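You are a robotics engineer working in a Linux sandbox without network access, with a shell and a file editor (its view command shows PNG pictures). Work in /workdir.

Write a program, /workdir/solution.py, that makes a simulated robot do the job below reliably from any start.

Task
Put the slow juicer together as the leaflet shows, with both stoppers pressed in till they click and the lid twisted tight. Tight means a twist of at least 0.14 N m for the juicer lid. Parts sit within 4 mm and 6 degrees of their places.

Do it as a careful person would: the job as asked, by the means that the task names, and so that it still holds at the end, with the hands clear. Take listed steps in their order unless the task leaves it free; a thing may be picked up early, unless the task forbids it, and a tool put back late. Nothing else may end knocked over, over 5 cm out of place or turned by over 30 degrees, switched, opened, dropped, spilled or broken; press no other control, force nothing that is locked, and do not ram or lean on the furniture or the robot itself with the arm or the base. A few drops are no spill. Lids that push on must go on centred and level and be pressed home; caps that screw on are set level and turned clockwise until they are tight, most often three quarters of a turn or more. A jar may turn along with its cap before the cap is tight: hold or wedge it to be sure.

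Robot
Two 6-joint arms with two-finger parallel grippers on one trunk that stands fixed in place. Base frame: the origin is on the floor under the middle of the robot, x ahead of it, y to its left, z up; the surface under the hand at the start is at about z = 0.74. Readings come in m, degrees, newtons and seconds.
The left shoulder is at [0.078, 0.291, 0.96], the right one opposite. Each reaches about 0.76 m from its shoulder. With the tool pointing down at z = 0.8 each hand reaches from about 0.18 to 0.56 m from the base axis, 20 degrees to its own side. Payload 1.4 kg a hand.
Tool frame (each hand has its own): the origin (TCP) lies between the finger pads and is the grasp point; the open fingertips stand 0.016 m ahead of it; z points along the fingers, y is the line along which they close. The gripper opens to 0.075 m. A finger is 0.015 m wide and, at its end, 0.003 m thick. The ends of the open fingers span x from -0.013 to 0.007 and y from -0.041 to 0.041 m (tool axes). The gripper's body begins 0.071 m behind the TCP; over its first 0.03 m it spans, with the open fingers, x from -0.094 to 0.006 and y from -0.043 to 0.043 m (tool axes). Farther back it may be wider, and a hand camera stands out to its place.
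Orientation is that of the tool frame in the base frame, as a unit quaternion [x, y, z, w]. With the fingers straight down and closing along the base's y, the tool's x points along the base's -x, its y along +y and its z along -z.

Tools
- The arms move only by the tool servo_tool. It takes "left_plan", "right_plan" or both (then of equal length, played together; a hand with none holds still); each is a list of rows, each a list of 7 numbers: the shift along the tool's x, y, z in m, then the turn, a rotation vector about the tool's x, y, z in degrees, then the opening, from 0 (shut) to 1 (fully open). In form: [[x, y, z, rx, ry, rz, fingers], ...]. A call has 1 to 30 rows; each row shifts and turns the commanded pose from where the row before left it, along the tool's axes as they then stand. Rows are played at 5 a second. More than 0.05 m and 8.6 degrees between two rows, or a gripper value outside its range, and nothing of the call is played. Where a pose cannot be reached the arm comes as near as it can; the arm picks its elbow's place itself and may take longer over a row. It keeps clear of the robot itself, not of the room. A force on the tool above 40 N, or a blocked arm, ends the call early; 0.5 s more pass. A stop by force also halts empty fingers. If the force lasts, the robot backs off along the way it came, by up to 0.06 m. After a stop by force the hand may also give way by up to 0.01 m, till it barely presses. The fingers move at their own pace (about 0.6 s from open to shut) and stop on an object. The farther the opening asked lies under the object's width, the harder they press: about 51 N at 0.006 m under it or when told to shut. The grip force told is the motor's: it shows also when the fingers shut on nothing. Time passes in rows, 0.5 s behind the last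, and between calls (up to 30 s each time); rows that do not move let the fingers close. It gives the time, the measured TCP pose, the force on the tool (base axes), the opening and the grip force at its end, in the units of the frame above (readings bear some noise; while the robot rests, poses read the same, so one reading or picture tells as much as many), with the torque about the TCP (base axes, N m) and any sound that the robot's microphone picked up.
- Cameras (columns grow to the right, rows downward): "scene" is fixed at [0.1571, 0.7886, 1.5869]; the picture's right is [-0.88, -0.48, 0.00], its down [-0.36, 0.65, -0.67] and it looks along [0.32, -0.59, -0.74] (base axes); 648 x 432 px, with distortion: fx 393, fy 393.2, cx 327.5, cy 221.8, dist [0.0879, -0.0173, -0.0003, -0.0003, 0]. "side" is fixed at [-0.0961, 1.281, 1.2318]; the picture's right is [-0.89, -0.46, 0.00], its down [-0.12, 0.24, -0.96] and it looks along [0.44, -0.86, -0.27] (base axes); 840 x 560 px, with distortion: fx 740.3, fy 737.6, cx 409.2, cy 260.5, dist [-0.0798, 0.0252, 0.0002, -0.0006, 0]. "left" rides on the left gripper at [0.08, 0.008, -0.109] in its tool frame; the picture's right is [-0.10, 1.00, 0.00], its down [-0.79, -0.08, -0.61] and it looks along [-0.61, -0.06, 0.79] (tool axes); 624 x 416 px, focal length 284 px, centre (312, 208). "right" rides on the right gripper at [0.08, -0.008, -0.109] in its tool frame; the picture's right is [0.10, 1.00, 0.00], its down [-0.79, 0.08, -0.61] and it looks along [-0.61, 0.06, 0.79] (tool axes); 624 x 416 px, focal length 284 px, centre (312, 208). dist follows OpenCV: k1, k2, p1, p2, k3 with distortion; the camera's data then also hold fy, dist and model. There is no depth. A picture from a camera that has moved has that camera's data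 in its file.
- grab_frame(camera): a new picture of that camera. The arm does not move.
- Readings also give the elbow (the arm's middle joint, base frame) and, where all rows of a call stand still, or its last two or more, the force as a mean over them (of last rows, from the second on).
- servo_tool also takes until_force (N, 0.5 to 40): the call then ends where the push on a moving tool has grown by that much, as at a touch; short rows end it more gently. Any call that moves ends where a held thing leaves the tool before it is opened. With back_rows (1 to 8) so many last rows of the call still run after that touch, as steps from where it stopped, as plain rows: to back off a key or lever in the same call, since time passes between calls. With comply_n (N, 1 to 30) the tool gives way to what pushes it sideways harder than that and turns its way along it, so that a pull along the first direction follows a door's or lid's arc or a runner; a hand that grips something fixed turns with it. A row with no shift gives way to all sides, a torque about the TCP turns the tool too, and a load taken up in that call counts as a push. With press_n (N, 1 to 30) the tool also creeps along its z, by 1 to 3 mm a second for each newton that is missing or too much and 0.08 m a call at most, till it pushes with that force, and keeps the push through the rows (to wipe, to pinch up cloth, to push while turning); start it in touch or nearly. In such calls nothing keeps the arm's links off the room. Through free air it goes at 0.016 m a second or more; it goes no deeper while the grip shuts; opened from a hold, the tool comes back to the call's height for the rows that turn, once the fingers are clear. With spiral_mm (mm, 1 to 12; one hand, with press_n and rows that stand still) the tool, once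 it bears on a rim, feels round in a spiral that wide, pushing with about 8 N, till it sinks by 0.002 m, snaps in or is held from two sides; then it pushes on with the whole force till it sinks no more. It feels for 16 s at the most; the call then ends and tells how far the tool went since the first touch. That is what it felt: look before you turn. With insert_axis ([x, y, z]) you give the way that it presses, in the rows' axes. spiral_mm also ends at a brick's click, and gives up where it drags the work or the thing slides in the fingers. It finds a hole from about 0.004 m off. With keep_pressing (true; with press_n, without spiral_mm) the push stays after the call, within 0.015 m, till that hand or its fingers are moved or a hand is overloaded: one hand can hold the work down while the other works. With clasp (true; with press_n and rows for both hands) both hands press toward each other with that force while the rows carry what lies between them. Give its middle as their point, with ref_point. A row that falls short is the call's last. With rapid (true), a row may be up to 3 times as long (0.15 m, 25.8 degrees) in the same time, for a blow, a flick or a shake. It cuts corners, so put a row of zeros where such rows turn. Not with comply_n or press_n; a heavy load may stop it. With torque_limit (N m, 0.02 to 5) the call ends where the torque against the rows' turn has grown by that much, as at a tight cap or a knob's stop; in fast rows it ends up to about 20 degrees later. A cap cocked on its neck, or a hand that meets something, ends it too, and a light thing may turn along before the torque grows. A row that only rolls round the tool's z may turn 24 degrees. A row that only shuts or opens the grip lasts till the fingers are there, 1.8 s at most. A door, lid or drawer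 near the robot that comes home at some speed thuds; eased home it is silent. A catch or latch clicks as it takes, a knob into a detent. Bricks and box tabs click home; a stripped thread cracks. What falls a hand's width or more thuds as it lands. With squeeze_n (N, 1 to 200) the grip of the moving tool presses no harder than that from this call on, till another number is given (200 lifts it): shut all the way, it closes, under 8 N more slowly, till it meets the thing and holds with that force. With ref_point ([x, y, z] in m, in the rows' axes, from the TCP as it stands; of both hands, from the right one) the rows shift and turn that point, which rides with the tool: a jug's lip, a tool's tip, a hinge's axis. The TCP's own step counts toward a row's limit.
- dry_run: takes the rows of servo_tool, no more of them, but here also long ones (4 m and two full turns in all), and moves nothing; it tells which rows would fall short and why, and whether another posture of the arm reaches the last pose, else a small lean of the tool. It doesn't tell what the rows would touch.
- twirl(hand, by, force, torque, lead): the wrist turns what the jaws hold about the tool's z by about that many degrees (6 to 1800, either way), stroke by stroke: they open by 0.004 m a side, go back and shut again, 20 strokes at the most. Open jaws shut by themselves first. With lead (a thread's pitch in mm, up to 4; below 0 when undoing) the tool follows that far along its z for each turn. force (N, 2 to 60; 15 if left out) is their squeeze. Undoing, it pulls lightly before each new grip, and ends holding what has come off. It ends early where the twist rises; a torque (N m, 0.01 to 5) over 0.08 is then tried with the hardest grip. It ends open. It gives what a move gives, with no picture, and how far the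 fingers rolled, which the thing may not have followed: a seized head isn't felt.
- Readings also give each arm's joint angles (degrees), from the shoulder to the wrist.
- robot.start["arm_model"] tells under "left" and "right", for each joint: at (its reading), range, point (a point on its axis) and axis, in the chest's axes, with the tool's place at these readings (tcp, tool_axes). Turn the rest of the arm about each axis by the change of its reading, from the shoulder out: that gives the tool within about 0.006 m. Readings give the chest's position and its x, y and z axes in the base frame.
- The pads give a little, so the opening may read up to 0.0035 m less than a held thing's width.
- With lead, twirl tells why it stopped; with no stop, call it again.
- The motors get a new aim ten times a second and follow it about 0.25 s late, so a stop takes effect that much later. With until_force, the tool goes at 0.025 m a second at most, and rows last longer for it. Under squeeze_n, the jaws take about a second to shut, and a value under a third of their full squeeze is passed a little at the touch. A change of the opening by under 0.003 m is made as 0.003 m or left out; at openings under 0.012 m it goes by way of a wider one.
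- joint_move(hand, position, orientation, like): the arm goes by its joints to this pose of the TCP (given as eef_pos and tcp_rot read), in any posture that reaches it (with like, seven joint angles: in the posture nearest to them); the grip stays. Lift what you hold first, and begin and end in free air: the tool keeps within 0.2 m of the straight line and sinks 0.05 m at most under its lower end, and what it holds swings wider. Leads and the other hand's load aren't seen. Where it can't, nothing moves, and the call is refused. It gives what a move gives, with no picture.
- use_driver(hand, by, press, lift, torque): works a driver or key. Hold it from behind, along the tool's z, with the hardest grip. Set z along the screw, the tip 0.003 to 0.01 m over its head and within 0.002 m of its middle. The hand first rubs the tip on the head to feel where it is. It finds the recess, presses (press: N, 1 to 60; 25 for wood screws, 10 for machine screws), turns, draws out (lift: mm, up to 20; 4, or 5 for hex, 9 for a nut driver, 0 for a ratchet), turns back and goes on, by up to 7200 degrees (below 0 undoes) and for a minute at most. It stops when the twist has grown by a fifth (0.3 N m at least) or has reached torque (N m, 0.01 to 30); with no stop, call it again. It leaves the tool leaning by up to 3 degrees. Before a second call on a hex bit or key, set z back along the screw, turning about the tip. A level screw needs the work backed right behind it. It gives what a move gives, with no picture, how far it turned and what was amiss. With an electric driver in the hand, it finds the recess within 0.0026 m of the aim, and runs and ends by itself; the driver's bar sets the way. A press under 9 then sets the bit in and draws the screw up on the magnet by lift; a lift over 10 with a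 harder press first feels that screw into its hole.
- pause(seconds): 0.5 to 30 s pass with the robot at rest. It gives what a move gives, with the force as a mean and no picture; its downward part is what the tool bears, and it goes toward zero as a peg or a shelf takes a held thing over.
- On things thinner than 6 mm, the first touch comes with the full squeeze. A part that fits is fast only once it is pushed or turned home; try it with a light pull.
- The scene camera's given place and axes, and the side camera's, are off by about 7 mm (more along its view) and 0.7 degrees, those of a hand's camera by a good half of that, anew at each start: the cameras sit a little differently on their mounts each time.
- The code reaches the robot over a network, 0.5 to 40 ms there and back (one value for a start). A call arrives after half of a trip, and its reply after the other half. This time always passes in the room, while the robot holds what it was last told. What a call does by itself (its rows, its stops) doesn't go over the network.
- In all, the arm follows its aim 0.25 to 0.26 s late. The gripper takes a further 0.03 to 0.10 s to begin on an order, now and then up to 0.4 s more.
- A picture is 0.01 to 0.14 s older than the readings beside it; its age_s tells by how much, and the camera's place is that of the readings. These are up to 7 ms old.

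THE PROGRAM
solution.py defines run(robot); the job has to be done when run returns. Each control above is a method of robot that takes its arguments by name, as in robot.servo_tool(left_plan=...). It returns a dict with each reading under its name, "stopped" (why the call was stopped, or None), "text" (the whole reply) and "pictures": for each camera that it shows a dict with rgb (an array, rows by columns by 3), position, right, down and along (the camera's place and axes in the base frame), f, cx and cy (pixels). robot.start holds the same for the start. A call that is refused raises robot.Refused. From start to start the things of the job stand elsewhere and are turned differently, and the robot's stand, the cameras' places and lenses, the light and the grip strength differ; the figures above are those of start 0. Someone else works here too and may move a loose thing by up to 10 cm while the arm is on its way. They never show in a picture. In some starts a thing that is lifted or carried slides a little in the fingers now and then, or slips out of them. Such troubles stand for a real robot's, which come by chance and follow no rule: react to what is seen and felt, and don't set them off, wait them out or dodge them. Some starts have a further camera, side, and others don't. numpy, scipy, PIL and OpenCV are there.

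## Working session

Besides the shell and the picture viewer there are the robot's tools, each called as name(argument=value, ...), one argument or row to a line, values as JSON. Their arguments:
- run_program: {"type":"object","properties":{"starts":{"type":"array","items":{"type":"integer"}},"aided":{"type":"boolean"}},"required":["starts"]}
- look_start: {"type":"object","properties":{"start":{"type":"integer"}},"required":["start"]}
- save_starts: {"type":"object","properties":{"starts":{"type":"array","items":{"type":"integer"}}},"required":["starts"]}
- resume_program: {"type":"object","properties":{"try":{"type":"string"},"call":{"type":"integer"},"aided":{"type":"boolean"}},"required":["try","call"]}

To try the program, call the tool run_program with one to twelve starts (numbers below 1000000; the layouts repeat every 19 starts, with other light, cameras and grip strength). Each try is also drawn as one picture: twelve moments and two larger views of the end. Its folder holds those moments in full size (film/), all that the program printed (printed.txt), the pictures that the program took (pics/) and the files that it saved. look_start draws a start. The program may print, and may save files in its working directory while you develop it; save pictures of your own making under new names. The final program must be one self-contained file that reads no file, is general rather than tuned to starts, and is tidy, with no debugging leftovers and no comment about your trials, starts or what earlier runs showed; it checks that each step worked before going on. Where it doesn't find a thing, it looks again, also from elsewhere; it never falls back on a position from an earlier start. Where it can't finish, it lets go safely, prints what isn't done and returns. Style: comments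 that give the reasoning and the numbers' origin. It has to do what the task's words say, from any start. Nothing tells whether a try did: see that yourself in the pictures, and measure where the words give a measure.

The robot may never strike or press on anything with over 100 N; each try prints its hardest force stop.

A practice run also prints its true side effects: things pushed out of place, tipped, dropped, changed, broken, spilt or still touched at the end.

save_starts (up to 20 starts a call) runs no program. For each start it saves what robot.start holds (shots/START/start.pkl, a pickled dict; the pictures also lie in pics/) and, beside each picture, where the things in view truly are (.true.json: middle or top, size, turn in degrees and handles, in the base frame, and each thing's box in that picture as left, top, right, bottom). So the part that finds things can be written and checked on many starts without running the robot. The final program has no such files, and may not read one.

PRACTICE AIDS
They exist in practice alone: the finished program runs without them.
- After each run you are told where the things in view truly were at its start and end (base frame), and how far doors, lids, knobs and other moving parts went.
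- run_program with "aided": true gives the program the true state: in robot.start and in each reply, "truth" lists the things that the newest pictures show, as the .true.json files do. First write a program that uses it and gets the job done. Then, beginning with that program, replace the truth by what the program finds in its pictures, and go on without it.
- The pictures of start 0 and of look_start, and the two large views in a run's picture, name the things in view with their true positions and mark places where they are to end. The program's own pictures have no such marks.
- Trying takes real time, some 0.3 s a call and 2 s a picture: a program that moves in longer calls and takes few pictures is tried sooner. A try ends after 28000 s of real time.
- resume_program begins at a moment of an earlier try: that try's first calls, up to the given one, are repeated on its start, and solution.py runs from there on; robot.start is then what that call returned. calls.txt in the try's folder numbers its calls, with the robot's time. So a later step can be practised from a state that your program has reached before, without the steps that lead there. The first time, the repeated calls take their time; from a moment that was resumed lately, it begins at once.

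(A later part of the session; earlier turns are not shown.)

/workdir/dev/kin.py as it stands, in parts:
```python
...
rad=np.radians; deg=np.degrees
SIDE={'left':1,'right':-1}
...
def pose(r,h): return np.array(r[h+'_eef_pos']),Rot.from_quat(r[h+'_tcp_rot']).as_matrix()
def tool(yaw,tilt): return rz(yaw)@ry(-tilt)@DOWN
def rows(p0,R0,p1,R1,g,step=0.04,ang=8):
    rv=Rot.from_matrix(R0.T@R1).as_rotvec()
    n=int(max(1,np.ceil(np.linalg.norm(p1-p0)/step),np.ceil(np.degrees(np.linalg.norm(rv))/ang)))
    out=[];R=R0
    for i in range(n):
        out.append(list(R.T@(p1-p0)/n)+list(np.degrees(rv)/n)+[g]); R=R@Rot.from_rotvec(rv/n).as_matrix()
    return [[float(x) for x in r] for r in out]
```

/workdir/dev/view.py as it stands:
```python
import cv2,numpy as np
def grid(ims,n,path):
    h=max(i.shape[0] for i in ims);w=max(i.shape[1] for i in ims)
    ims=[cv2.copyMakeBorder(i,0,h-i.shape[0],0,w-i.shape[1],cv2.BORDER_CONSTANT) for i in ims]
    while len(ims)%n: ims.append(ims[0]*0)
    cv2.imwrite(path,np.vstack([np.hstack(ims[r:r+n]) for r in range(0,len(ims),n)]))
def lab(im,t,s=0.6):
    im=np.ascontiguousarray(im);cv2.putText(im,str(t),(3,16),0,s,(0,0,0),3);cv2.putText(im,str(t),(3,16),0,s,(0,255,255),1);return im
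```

View /workdir/tmp/a0.png

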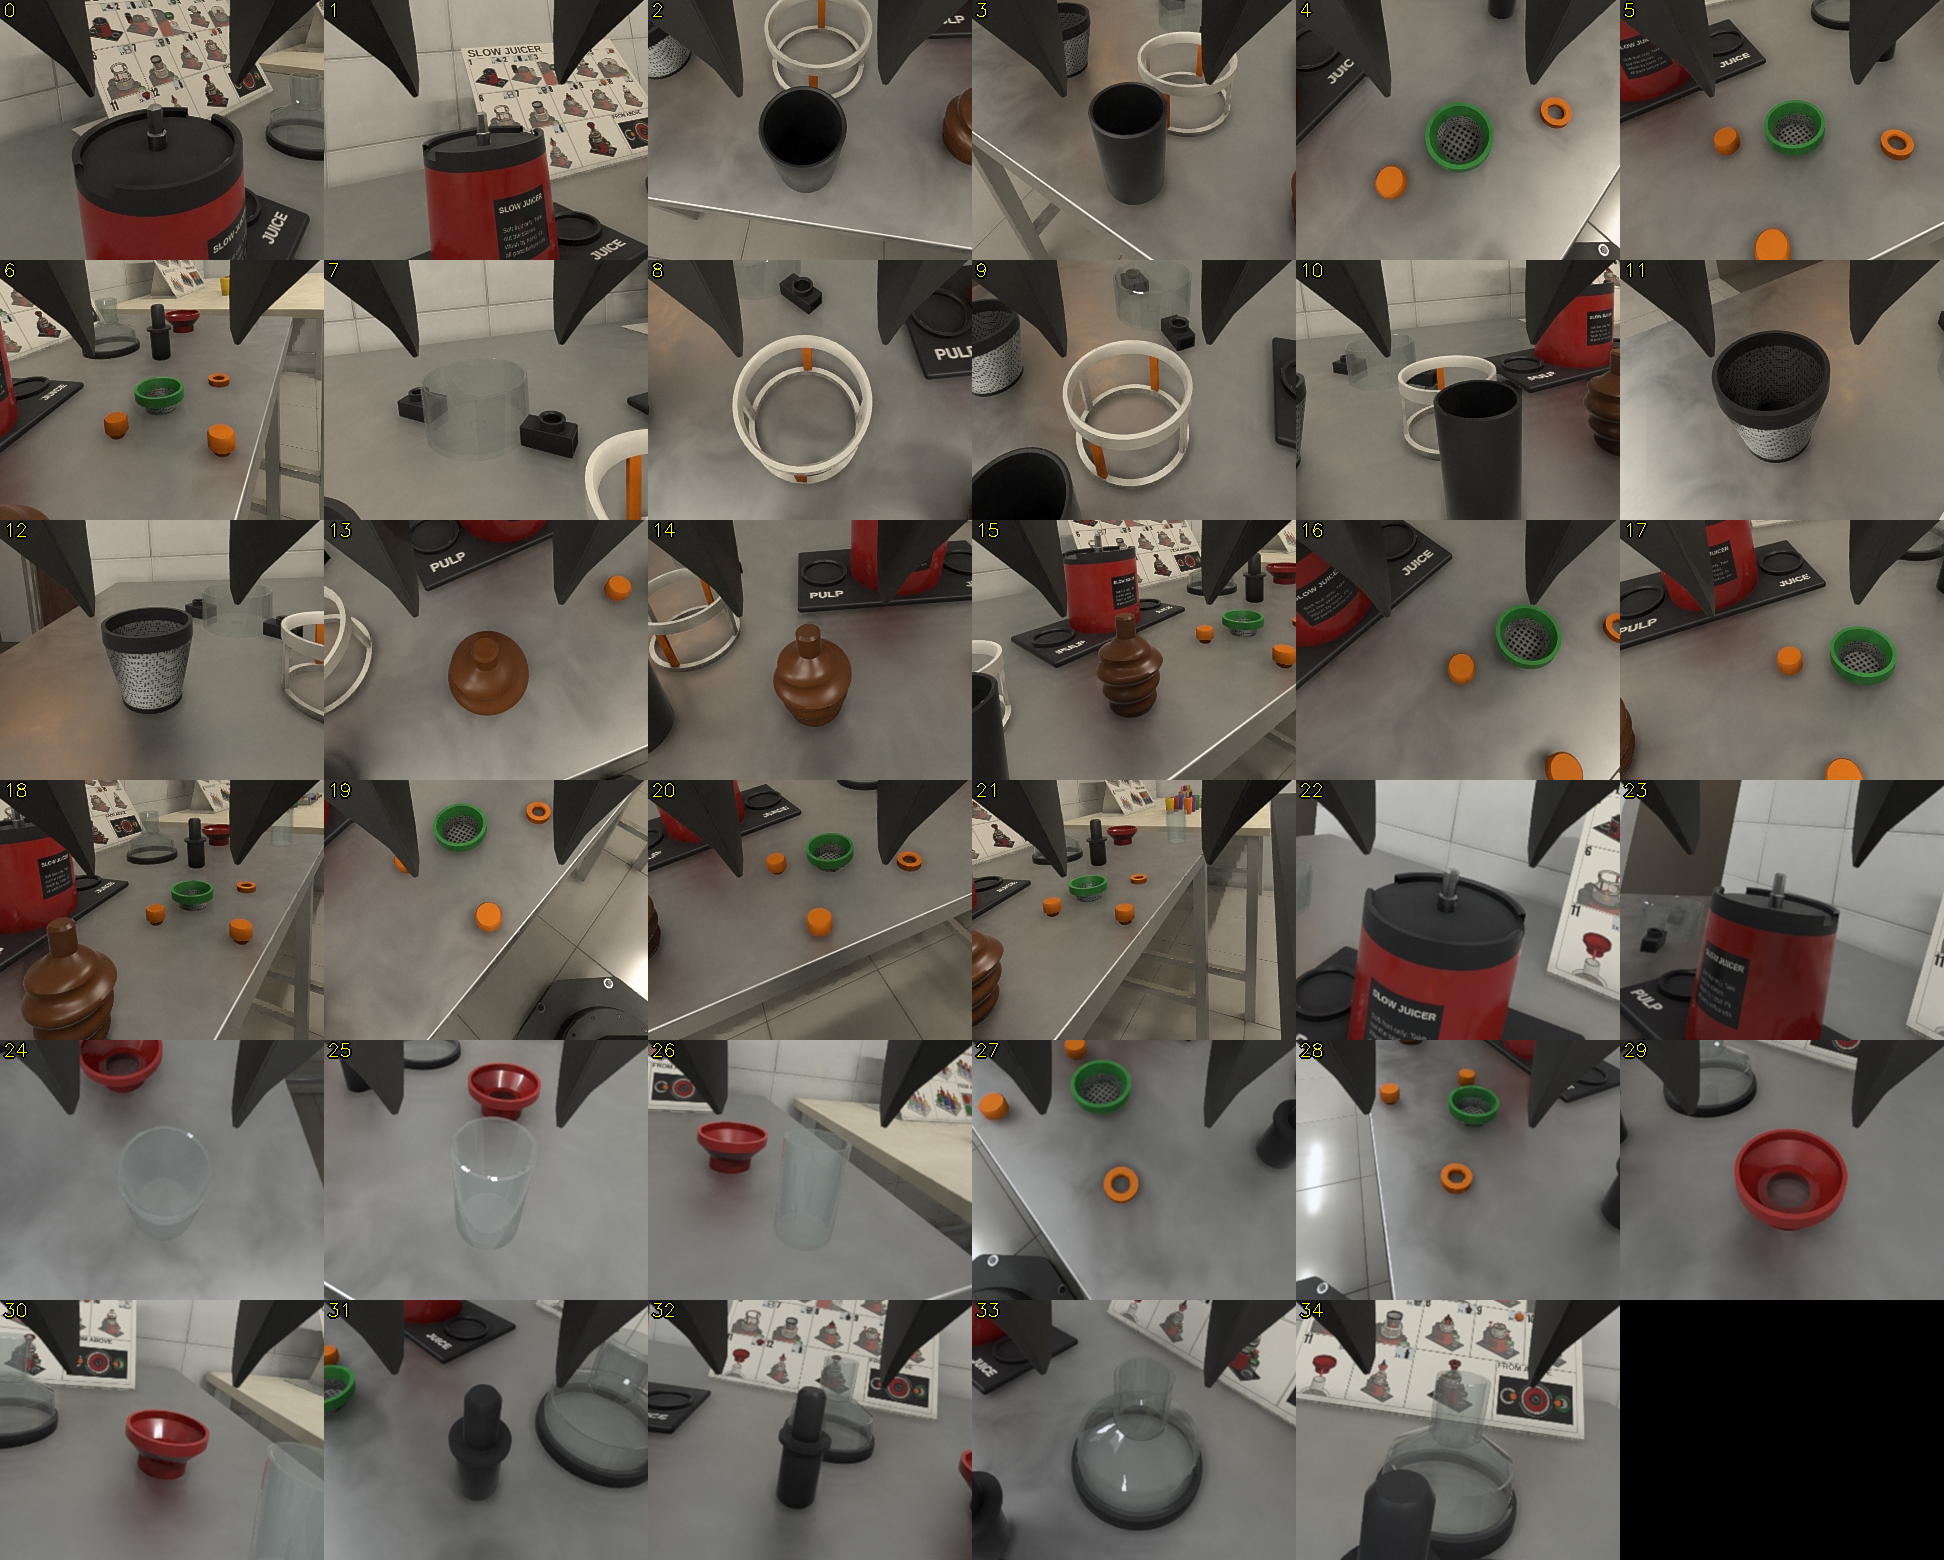

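```bash
cd /workdir; python3 -c "
import sys;sys.path.insert(0,'dev')
from view import *
import pickle
L0=pickle.load(open(f'runs/004_start0/log.pkl','rb'))['log']
L3=pickle.load(open(f'runs/004_start3/log.pkl','rb'))['log']
def z(e,t,cy=110): return lab(cv2.resize(e['pic']['rgb'][max(0,cy-90):max(0,cy-90)+180,200:424][::-1,::-1,::-1],None,fx=2.8,fy=2.8,interpolation=cv2.INTER_CUBIC),t)
grid([z(L0[0],0),z(L0[7],7),z(L3[7],'3-7'),z(L3[8],'3-8'),z(L3[21],'3-21'),z(L3[34],'3-34'),z(L0[33],33),z(L3[14],'3-14'),z(L3[15],'3-15')],3,'tmp/a.png')
"
```

```text
(no output)
```

View /workdir/tmp/a.png

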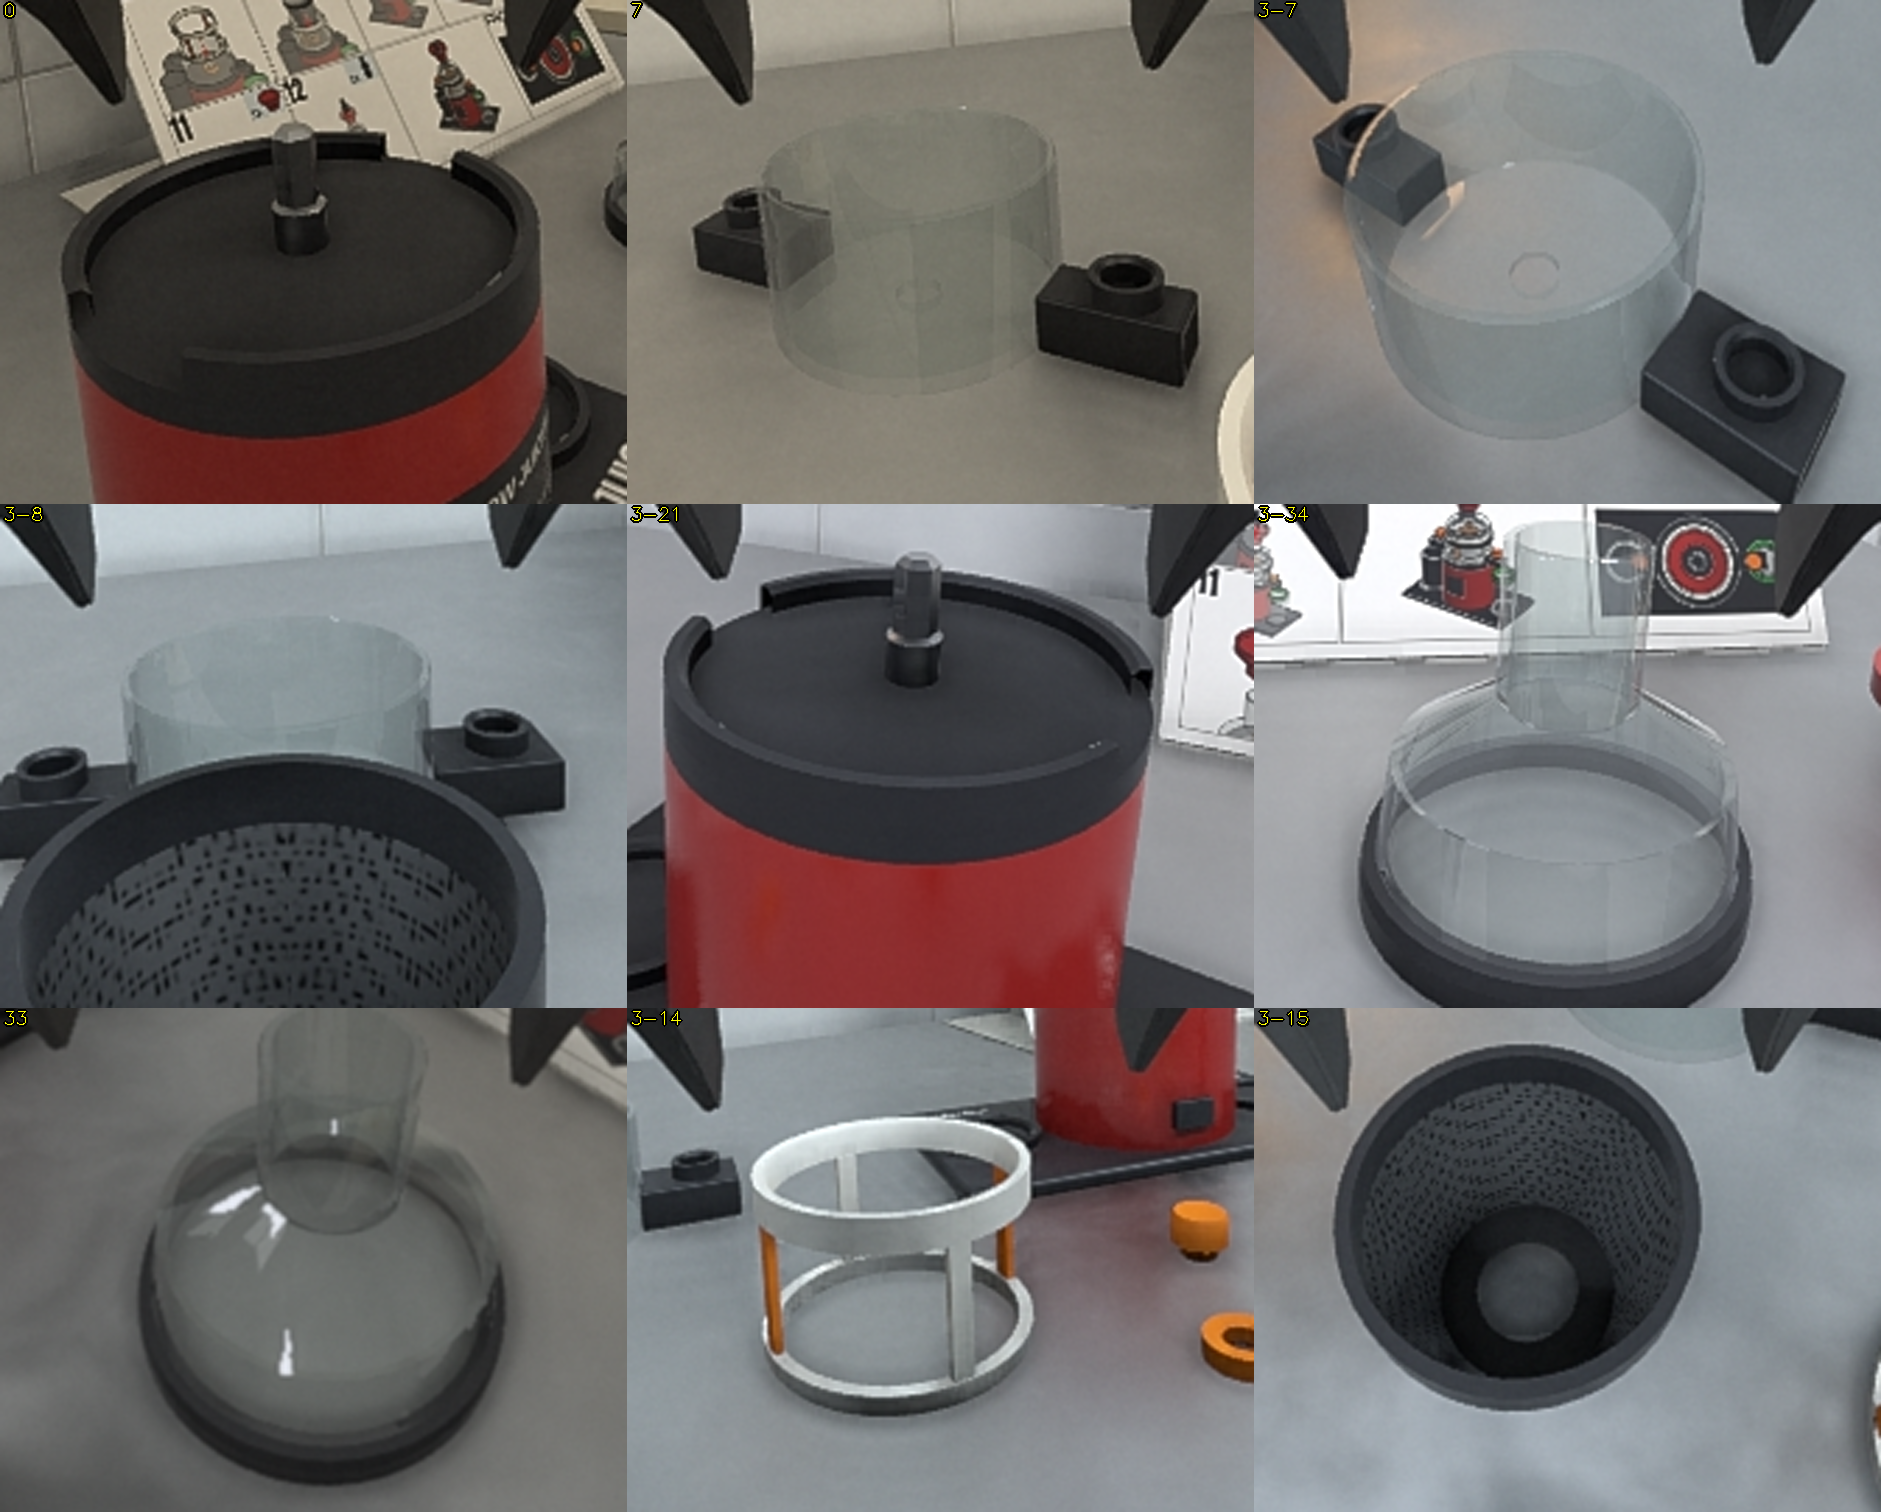

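```bash
cd /workdir; python3 -c "
import sys;sys.path.insert(0,'dev')
from view import *
import pickle
L0=pickle.load(open(f'runs/004_start0/log.pkl','rb'))['log']
L3=pickle.load(open(f'runs/004_start3/log.pkl','rb'))['log']
def z(L,i,name,k=0):
    e=L[i];b=[t for t in e['truth'] if t['name']==name and 'box' in t][k]['box']
    cx,cy=(b[0]+b[2])//2,(b[1]+b[3])//2;w=max(b[2]-b[0],b[3]-b[1])//2+8
    im=e['pic']['rgb'][max(0,cy-w):cy+w,max(0,cx-w):cx+w][::-1,::-1,::-1]
    return lab(cv2.resize(im,None,fx=380/2/w,fy=380/2/w,interpolation=cv2.INTER_CUBIC),name+str(i))
ims=[z(L3,6,'cup sieve'),z(L3,5,'cup sieve'),z(L0,6,'cup sieve'),z(L3,20,'spout stopper'),z(L3,11,'shaft seal'),z(L3,27,'auger'),z(L0,15,'auger'),z(L3,25,'auger'),z(L3,28,'hopper'),z(L0,29,'hopper'),z(L3,31,'pusher'),z(L3,17,'juicing screen'),z(L3,24,'juice cup'),z(L0,3,'pulp cup'),z(L0,14,'juicer base')]
grid(ims,5,'tmp/a.png')
"
```

```text
Traceback (most recent call last):
  File "<string>", line 12, in <module>
    ims=[z(L3,6,'cup sieve'),z(L3,5,'cup sieve'),z(L0,6,'cup sieve'),z(L3,20,'spout stopper'),z(L3,11,'shaft seal'),z(L3,27,'auger'),z(L0,15,'auger'),z(L3,25,'auger'),z(L3,28,'hopper'),z(L0,29,'hopper'),z(L3,31,'pusher'),z(L3,17,'juicing screen'),z(L3,24,'juice cup'),z(L0,3,'pulp cup'),z(L0,14,'juicer base')]
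         ~^^^^^^^^^^^^^^^^^^
  File "<string>", line 8, in z
    e=L[i];b=[t for t in e['truth'] if t['name']==name and 'box' in t][k]['box']
             ~~~~~~~~~~~~~~~~~~~~~~~~~~~~~~~~~~~~~~~~~~~~~~~~~~~~~~~~~^^^
IndexError: list index out of range
```

View /workdir/tmp/a.png

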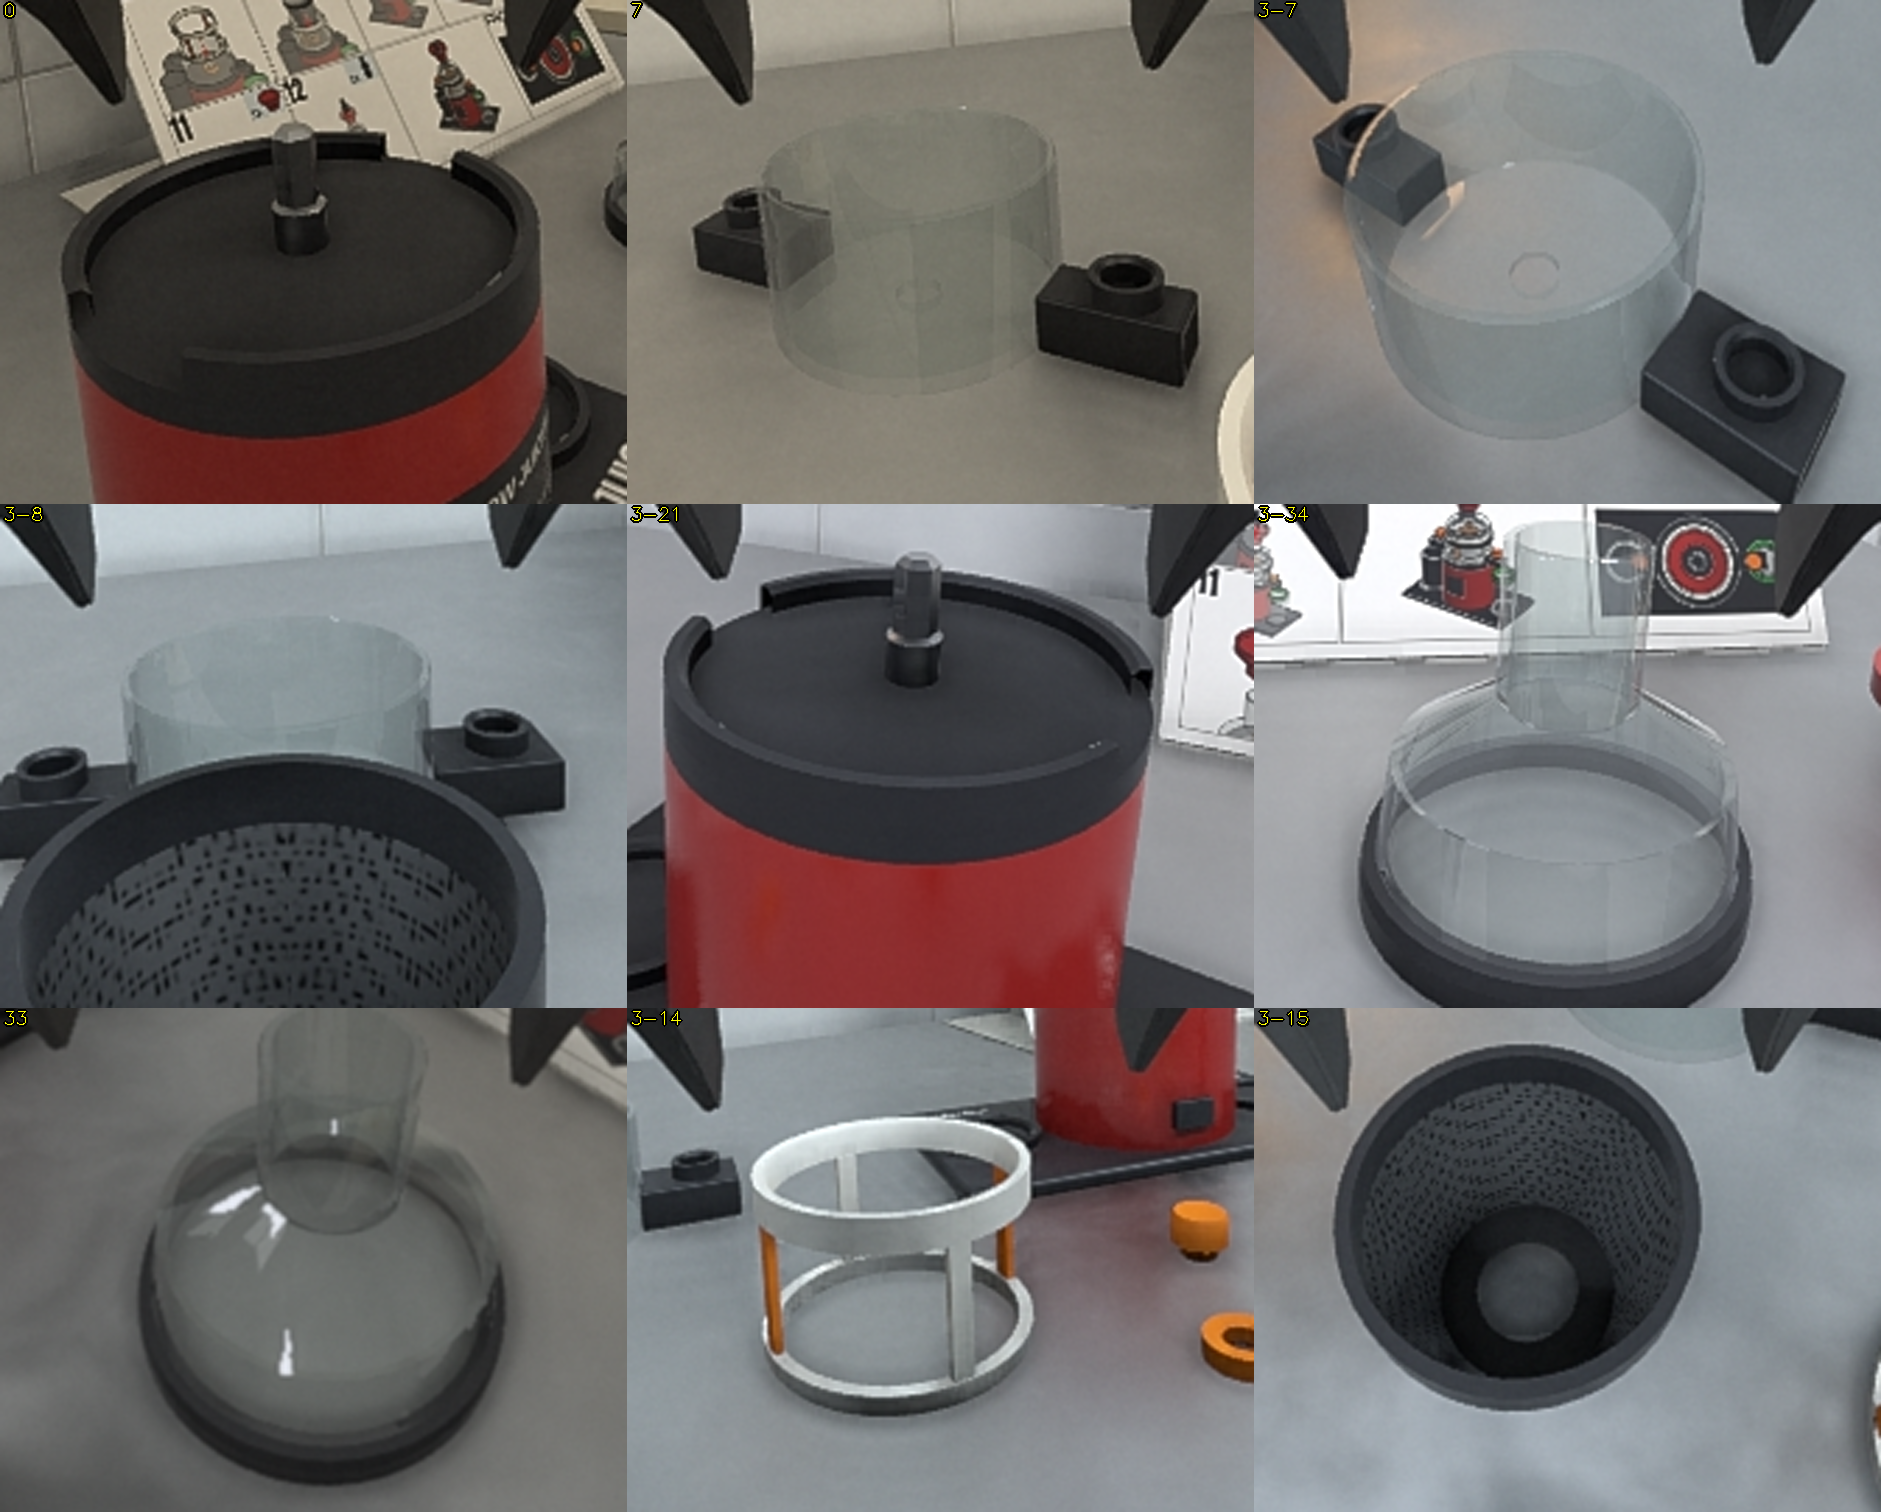

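```bash
cd /workdir; cat > dev/t1.py <<'E'
import sys;sys.path.insert(0,'dev')
from view import *
import pickle
L0=pickle.load(open(f'runs/004_start0/log.pkl','rb'))['log']
L3=pickle.load(open(f'runs/004_start3/log.pkl','rb'))['log']
print(L3[6]['truth'][:2],len(L3[6]['truth']))
def z(L,i,name,k=0):
    e=L[i];t=[t for t in e['truth'] if t['name']==name][k]
    c=e['pic'];R=np.c_[c['right'],c['down'],c['along']];K=np.array([[c['f'],0,c['cx']],[0,c['f'],c['cy']],[0,0,1]])
    v=np.array(t['centre'])-c['position'];d=np.linalg.norm(v);v/=d
    x=np.cross(v,[0,0,1]);x/=np.linalg.norm(x);y=np.cross(v,x)
    W=max(t['size'])*1.2+0.025;f=380*d/W
    H=K@R.T@np.c_[x,y,v]@np.linalg.inv(np.array([[f,0,190],[0,f,190],[0,0,1]]))
    im=cv2.warpPerspective(c['rgb'][:,:,::-1],H,(380,380),flags=cv2.INTER_CUBIC|cv2.WARP_INVERSE_MAP)
    return lab(im,'%s el%.0f W%.0f'%(name[-6:],np.degrees(np.arcsin(-v[2])),W*1000))
ims=[z(L3,6,'cup sieve'),z(L3,5,'cup sieve'),z(L0,6,'cup sieve'),z(L3,20,'spout stopper'),z(L3,11,'shaft seal'),z(L3,27,'auger'),z(L0,15,'auger'),z(L3,25,'auger'),z(L3,28,'hopper'),z(L0,29,'hopper'),z(L3,31,'pusher'),z(L3,17,'juicing screen'),z(L3,24,'juice cup'),z(L0,3,'pulp cup'),z(L0,15,'juicer base')]
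grid(ims,5,'tmp/b.png')
E
python3 dev/t1.py
```

```text
[{'name': 'juicer base', 'centre': [0.591, 0.053, 0.818], 'size': [0.27, 0.14, 0.157], 'yaw': 81.0, 'tilt': 0, 'foot_top_z': [0.74, 0.897]}, {'name': 'juice cup', 'centre': [0.537, -0.389, 0.783], 'size': [0.057, 0.056, 0.085], 'yaw': 9.0, 'tilt': 0, 'foot_top_z': [0.74, 0.825]}] 14
```

View /workdir/tmp/b.png

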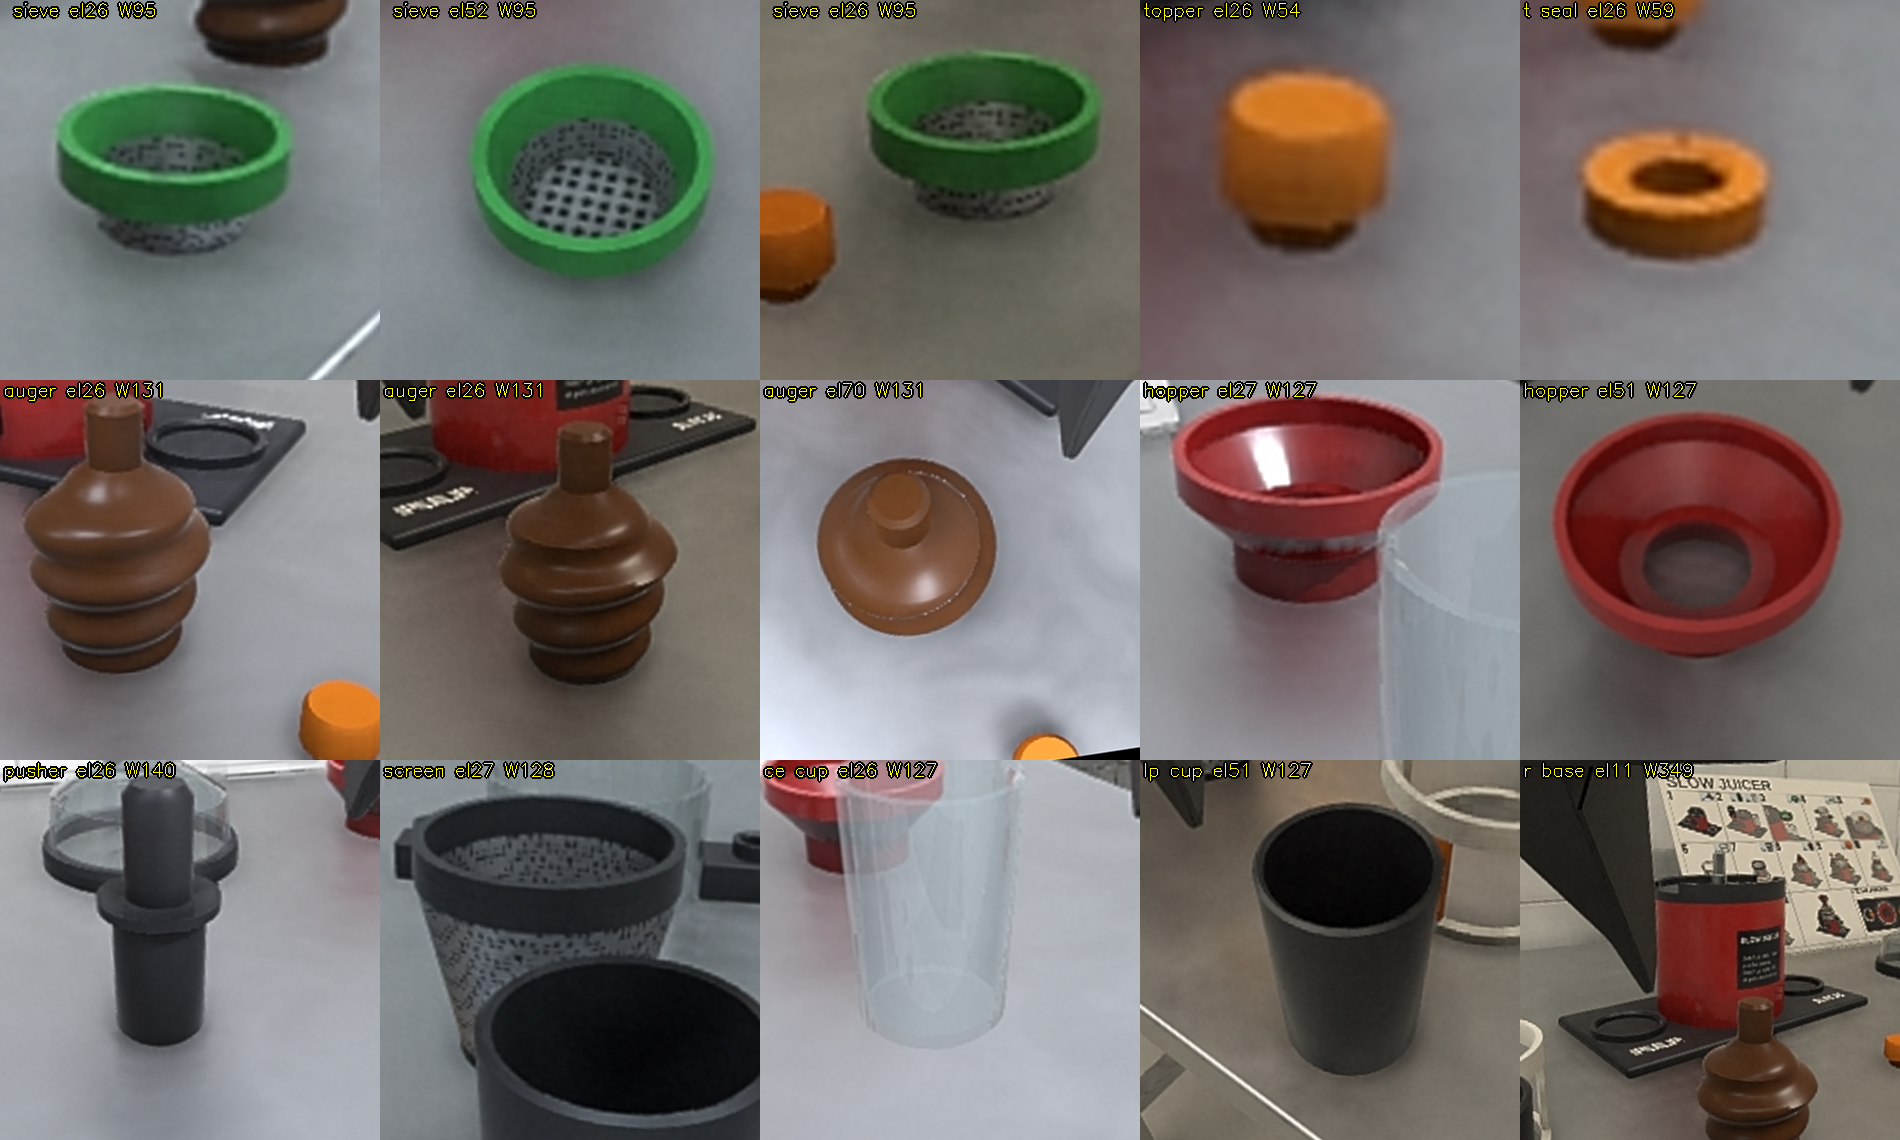

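```bash
cd /workdir && cat > dev/exp3.py <<'E'
import pickle
def run(robot):
    cur={h:pose(robot.start,h) for h in SIDE}
    log=[]
    def go(h,p1,R1,g=1.0,extra=0):
        p,R=cur[h]
        pl=rows(p,R,p1,R1,g)+[[0,0,0,0,0,0,g]]*extra
        for i in range(0,len(pl),30):
            r=robot.servo_tool(**{h+'_plan':pl[i:i+30]})
        cur[h]=(p1,R1)
        return r
    def snap(h,r,name):
        g=robot.grab_frame(camera=h)
        log.append(dict(name=name,h=h,r={k:v for k,v in r.items() if k not in('text','truth')},pic=g['pictures'][h]))
    for h in SIDE:
        s=SIDE[h]
        go(h,np.array([0.42,0.42*s,1.15]),tool(0.2*s,rad(60)))
        for g in [1,0.66,0.33,0.1,0]:
            r=go(h,*cur[h],g,3); snap(h,r,'gap'); print(r[h+'_finger_gap'],r[h+'_finger_force'])
        go(h,*cur[h],1,3)
    if abs(robot.start['left_eef_pos'][0]-0.2655)<0.001:
        go('left',np.array([0.40,0.12,1.08]),tool(0,0))
        r=go('right',np.array([0.36,-0.06,1.15]),tool(rad(75),rad(55)));snap('right',r,'other')
        r=go('left',np.array([0.38,0.14,1.08]),tool(rad(-80),0));snap('right',r,'other')
        r=go('left',np.array([0.38,0.14,1.08]),tool(rad(40),0));snap('right',r,'other')
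    pickle.dump(dict(log=log,start=robot.start),open('log.pkl','wb'))
E
cat dev/kin.py dev/exp3.py > solution.py
```

```text
(no output)
```

run_program(
  starts=[3,4,9,11],
)

```text
start 3: the program ran to its end; ended at 34 s after 31 calls; force stops 0; side effects: none; picture: runs/005_start3/film.png
truly, at the start (base frame, m): juicer base middle [0.591, 0.053, 0.818], turned 81.0 degrees; juice cup middle [0.537, -0.389, 0.783], turned 9.0 degrees; pulp cup middle [0.364, 0.409, 0.783], turned 143.0 degrees; cup sieve middle [0.365, 0.072, 0.752], turned 155.0 degrees; juicer bowl middle [0.635, 0.39, 0.769], turned 83.0 degrees; shaft seal middle [0.396, 0.172, 0.744], turned 93.0 degrees; wiper cage middle [0.472, 0.267, 0.773], turned 1.0 degrees; juicing screen middle [0.488, 0.419, 0.779], turned -59.0 degrees; auger middle [0.411, -0.051, 0.784], turned -10.0 degrees; hopper middle [0.674, -0.428, 0.762], turned 18.0 degrees; pusher middle [0.482, -0.238, 0.788], turned -87.0 degrees; spout stopper middle [0.457, 0.132, 0.75], turned 123.0 degrees; spout stopper middle [0.37, -0.132, 0.75], turned 34.0 degrees; juicer lid middle [0.655, -0.26, 0.792], turned 88.0 degrees
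truly, at the end (base frame, m): juicer base middle [0.591, 0.053, 0.818], turned 81.0 degrees; juice cup middle [0.537, -0.389, 0.783], turned 9.0 degrees; pulp cup middle [0.364, 0.409, 0.783], turned 143.0 degrees; cup sieve middle [0.365, 0.072, 0.752], turned 155.0 degrees; juicer bowl middle [0.635, 0.39, 0.769], turned 83.0 degrees; shaft seal middle [0.396, 0.172, 0.744], turned 93.0 degrees; wiper cage middle [0.472, 0.267, 0.773], turned 1.0 degrees; juicing screen middle [0.488, 0.419, 0.779], turned -59.0 degrees; auger middle [0.411, -0.051, 0.784], turned -10.0 degrees; hopper middle [0.674, -0.428, 0.762], turned 18.0 degrees; pusher middle [0.482, -0.238, 0.788], turned -87.0 degrees; spout stopper middle [0.457, 0.132, 0.75], turned 123.0 degrees; spout stopper middle [0.37, -0.132, 0.75], turned 34.0 degrees; juicer lid middle [0.655, -0.26, 0.792], turned 88.0 degrees
0.075 0.1
0.05 0.1
0.025 0.1
0.008 0.1
0.0 38.3
0.075 0.0
0.05 0.0
0.025 0.2
0.008 0.0
0.0 38.2

start 4: the program ran to its end; ended at 23 s after 24 calls; force stops 0; side effects: none; picture: runs/005_start4/film.png
truly, at the start (base frame, m): juicer base middle [0.497, 0.002, 0.818], turned -98.0 degrees; juice cup middle [0.268, -0.164, 0.783], turned -89.0 degrees; pulp cup middle [0.318, 0.107, 0.783], turned 165.0 degrees; cup sieve middle [0.341, -0.293, 0.752], turned -97.0 degrees; juicer bowl middle [0.554, 0.313, 0.769], turned -12.0 degrees; shaft seal middle [0.315, -0.086, 0.744], turned 168.0 degrees; wiper cage middle [0.353, 0.253, 0.773], turned -81.0 degrees; juicing screen middle [0.342, 0.417, 0.779], turned 113.0 degrees; auger middle [0.495, -0.375, 0.784], turned -95.0 degrees; hopper middle [0.27, -0.387, 0.762], turned -87.0 degrees; pusher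 middle [0.289, -0.016, 0.788], turned 177.0 degrees; spout stopper middle [0.371, -0.071, 0.75], turned 48.0 degrees; spout stopper middle [0.367, -0.119, 0.75], turned -19.0 degrees; juicer lid middle [0.512, -0.252, 0.792], turned 100.0 degrees
truly, at the end (base frame, m): juicer base middle [0.497, 0.002, 0.818], turned -98.0 degrees; juice cup middle [0.268, -0.164, 0.783], turned -89.0 degrees; pulp cup middle [0.318, 0.107, 0.783], turned 165.0 degrees; cup sieve middle [0.341, -0.293, 0.752], turned -97.0 degrees; juicer bowl middle [0.554, 0.313, 0.769], turned -12.0 degrees; shaft seal middle [0.315, -0.086, 0.744], turned 168.0 degrees; wiper cage middle [0.353, 0.253, 0.773], turned -81.0 degrees; juicing screen middle [0.342, 0.417, 0.779], turned 113.0 degrees; auger middle [0.495, -0.375, 0.784], turned -95.0 degrees; hopper middle [0.27, -0.387, 0.762], turned -87.0 degrees; pusher middle [0.289, -0.016, 0.788], turned 177.0 degrees; spout stopper middle [0.371, -0.071, 0.75], turned 48.0 degrees; spout stopper middle [0.367, -0.119, 0.75], turned -19.0 degrees; juicer lid middle [0.512, -0.252, 0.792], turned 100.0 degrees
0.0749 0.1
0.05 0.0
0.0248 0.1
0.008 0.1
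0.0 41.2
0.0749 0.1
0.05 0.1
0.0248 0.1
0.008 0.0
0.0 40.9

start 9: the program ran to its end; ended at 24 s after 24 calls; force stops 0; side effects: none; picture: runs/005_start9/film.png
truly, at the start (base frame, m): juicer base middle [0.57, -0.01, 0.818], turned -90.0 degrees; juice cup middle [0.56, -0.396, 0.783], turned -105.0 degrees; pulp cup middle [0.751, 0.002, 0.783], turned 51.0 degrees; cup sieve middle [0.416, 0.004, 0.752], turned 71.0 degrees; juicer bowl middle [0.739, 0.33, 0.769], turned 42.0 degrees; shaft seal middle [0.402, -0.34, 0.744], turned -1.0 degrees; wiper cage middle [0.429, 0.241, 0.773], turned -107.0 degrees; juicing screen middle [0.451, 0.371, 0.779], turned -80.0 degrees; auger middle [0.418, -0.12, 0.784], turned 9.0 degrees; hopper middle [0.414, -0.235, 0.762], turned -35.0 degrees; pusher middle [0.369, -0.404, 0.788], turned 49.0 degrees; spout stopper middle [0.454, -0.407, 0.75], turned 59.0 degrees; spout stopper middle [0.539, -0.256, 0.75], turned -150.0 degrees; juicer lid middle [0.656, -0.27, 0.792], turned -6.0 degrees
truly, at the end (base frame, m): juicer base middle [0.57, -0.01, 0.818], turned -90.0 degrees; juice cup middle [0.56, -0.396, 0.783], turned -105.0 degrees; pulp cup middle [0.751, 0.002, 0.783], turned 51.0 degrees; cup sieve middle [0.416, 0.004, 0.752], turned 71.0 degrees; juicer bowl middle [0.739, 0.33, 0.769], turned 42.0 degrees; shaft seal middle [0.402, -0.34, 0.744], turned -1.0 degrees; wiper cage middle [0.429, 0.241, 0.773], turned -107.0 degrees; juicing screen middle [0.451, 0.371, 0.779], turned -80.0 degrees; auger middle [0.418, -0.12, 0.784], turned 9.0 degrees; hopper middle [0.414, -0.235, 0.762], turned -35.0 degrees; pusher middle [0.369, -0.404, 0.788], turned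 49.0 degrees; spout stopper middle [0.454, -0.407, 0.75], turned 59.0 degrees; spout stopper middle [0.539, -0.256, 0.75], turned -150.0 degrees; juicer lid middle [0.656, -0.27, 0.792], turned -6.0 degrees
0.075 0.1
0.05 0.0
0.025 0.0
0.008 0.0
0.0 40.9
0.075 0.0
0.05 0.0
0.025 0.1
0.008 0.0
0.0 41.0

start 11: the program ran to its end; ended at 23 s after 24 calls; force stops 0; side effects: none; picture: runs/005_start11/film.png
truly, at the start (base frame, m): juicer base middle [0.501, 0.04, 0.818], turned -89.0 degrees; juice cup middle [0.355, -0.394, 0.783], turned -177.0 degrees; pulp cup middle [0.367, 0.052, 0.783], turned -112.0 degrees; cup sieve middle [0.373, -0.115, 0.752], turned 153.0 degrees; juicer bowl middle [0.577, 0.321, 0.769], turned -111.0 degrees; shaft seal middle [0.282, 0.148, 0.744], turned 118.0 degrees; wiper cage middle [0.342, 0.299, 0.773], turned -119.0 degrees; juicing screen middle [0.376, 0.461, 0.779], turned -4.0 degrees; auger middle [0.301, -0.22, 0.784], turned 60.0 degrees; hopper middle [0.564, -0.391, 0.762], turned 162.0 degrees; pusher middle [0.275, -0.052, 0.788], turned -124.0 degrees; spout stopper middle [0.388, -0.201, 0.75], turned -2.0 degrees; spout stopper middle [0.271, -0.118, 0.75], turned -99.0 degrees; juicer lid middle [0.541, -0.208, 0.792], turned 24.0 degrees
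truly, at the end (base frame, m): juicer base middle [0.501, 0.04, 0.818], turned -89.0 degrees; juice cup middle [0.355, -0.394, 0.783], turned -177.0 degrees; pulp cup middle [0.367, 0.052, 0.783], turned -112.0 degrees; cup sieve middle [0.373, -0.115, 0.752], turned 153.0 degrees; juicer bowl middle [0.577, 0.321, 0.769], turned -111.0 degrees; shaft seal middle [0.282, 0.148, 0.744], turned 118.0 degrees; wiper cage middle [0.342, 0.299, 0.773], turned -119.0 degrees; juicing screen middle [0.376, 0.461, 0.779], turned -4.0 degrees; auger middle [0.301, -0.22, 0.784], turned 60.0 degrees; hopper middle [0.564, -0.391, 0.762], turned 162.0 degrees; pusher middle [0.275, -0.052, 0.788], turned -124.0 degrees; spout stopper middle [0.388, -0.201, 0.75], turned -2.0 degrees; spout stopper middle [0.271, -0.118, 0.75], turned -99.0 degrees; juicer lid middle [0.541, -0.208, 0.792], turned 24.0 degrees
0.075 0.1
0.0499 0.0
0.025 0.1
0.008 0.1
0.0 43.4
0.075 0.0
0.0499 0.0
0.025 0.0
0.008 0.0
0.0 43.1
```

```bash
cd /workdir; python3 -c "
import sys;sys.path.insert(0,'dev')
from view import *
import pickle
L=pickle.load(open(f'runs/005_start3/log.pkl','rb'))['log']
g=lambda e:(255*(e['pic']['rgb'][:,:,::-1]/255.)**0.55).astype(np.uint8)
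a=cv2.resize(g(L[0])[140:,60:580],None,fx=2.4,fy=2.4,interpolation=cv2.INTER_CUBIC)
for x in range(60,580,20):
    cv2.line(a,(int((x-60+.5)*2.4),0),(int((x-60+.5)*2.4),8),(0,0,255));cv2.putText(a,str(x),(int((x-60)*2.4)-12,20),0,0.4,(0,0,255))
for y in range(160,416,20):
    cv2.line(a,(0,int((y-140+.5)*2.4)),(8,int((y-140+.5)*2.4)),(0,0,255));cv2.putText(a,str(y),(10,int((y-140)*2.4)+5),0,0.4,(0,0,255))
b=np.vstack([g(L[2])[85:],g(L[4])[85:]])
cv2.imwrite('tmp/a.png',np.vstack([np.hstack([a,b]),np.hstack([g(e)[::-1,::-1] for e in L[10:13]])]))
"
```

```text
(no output)
```

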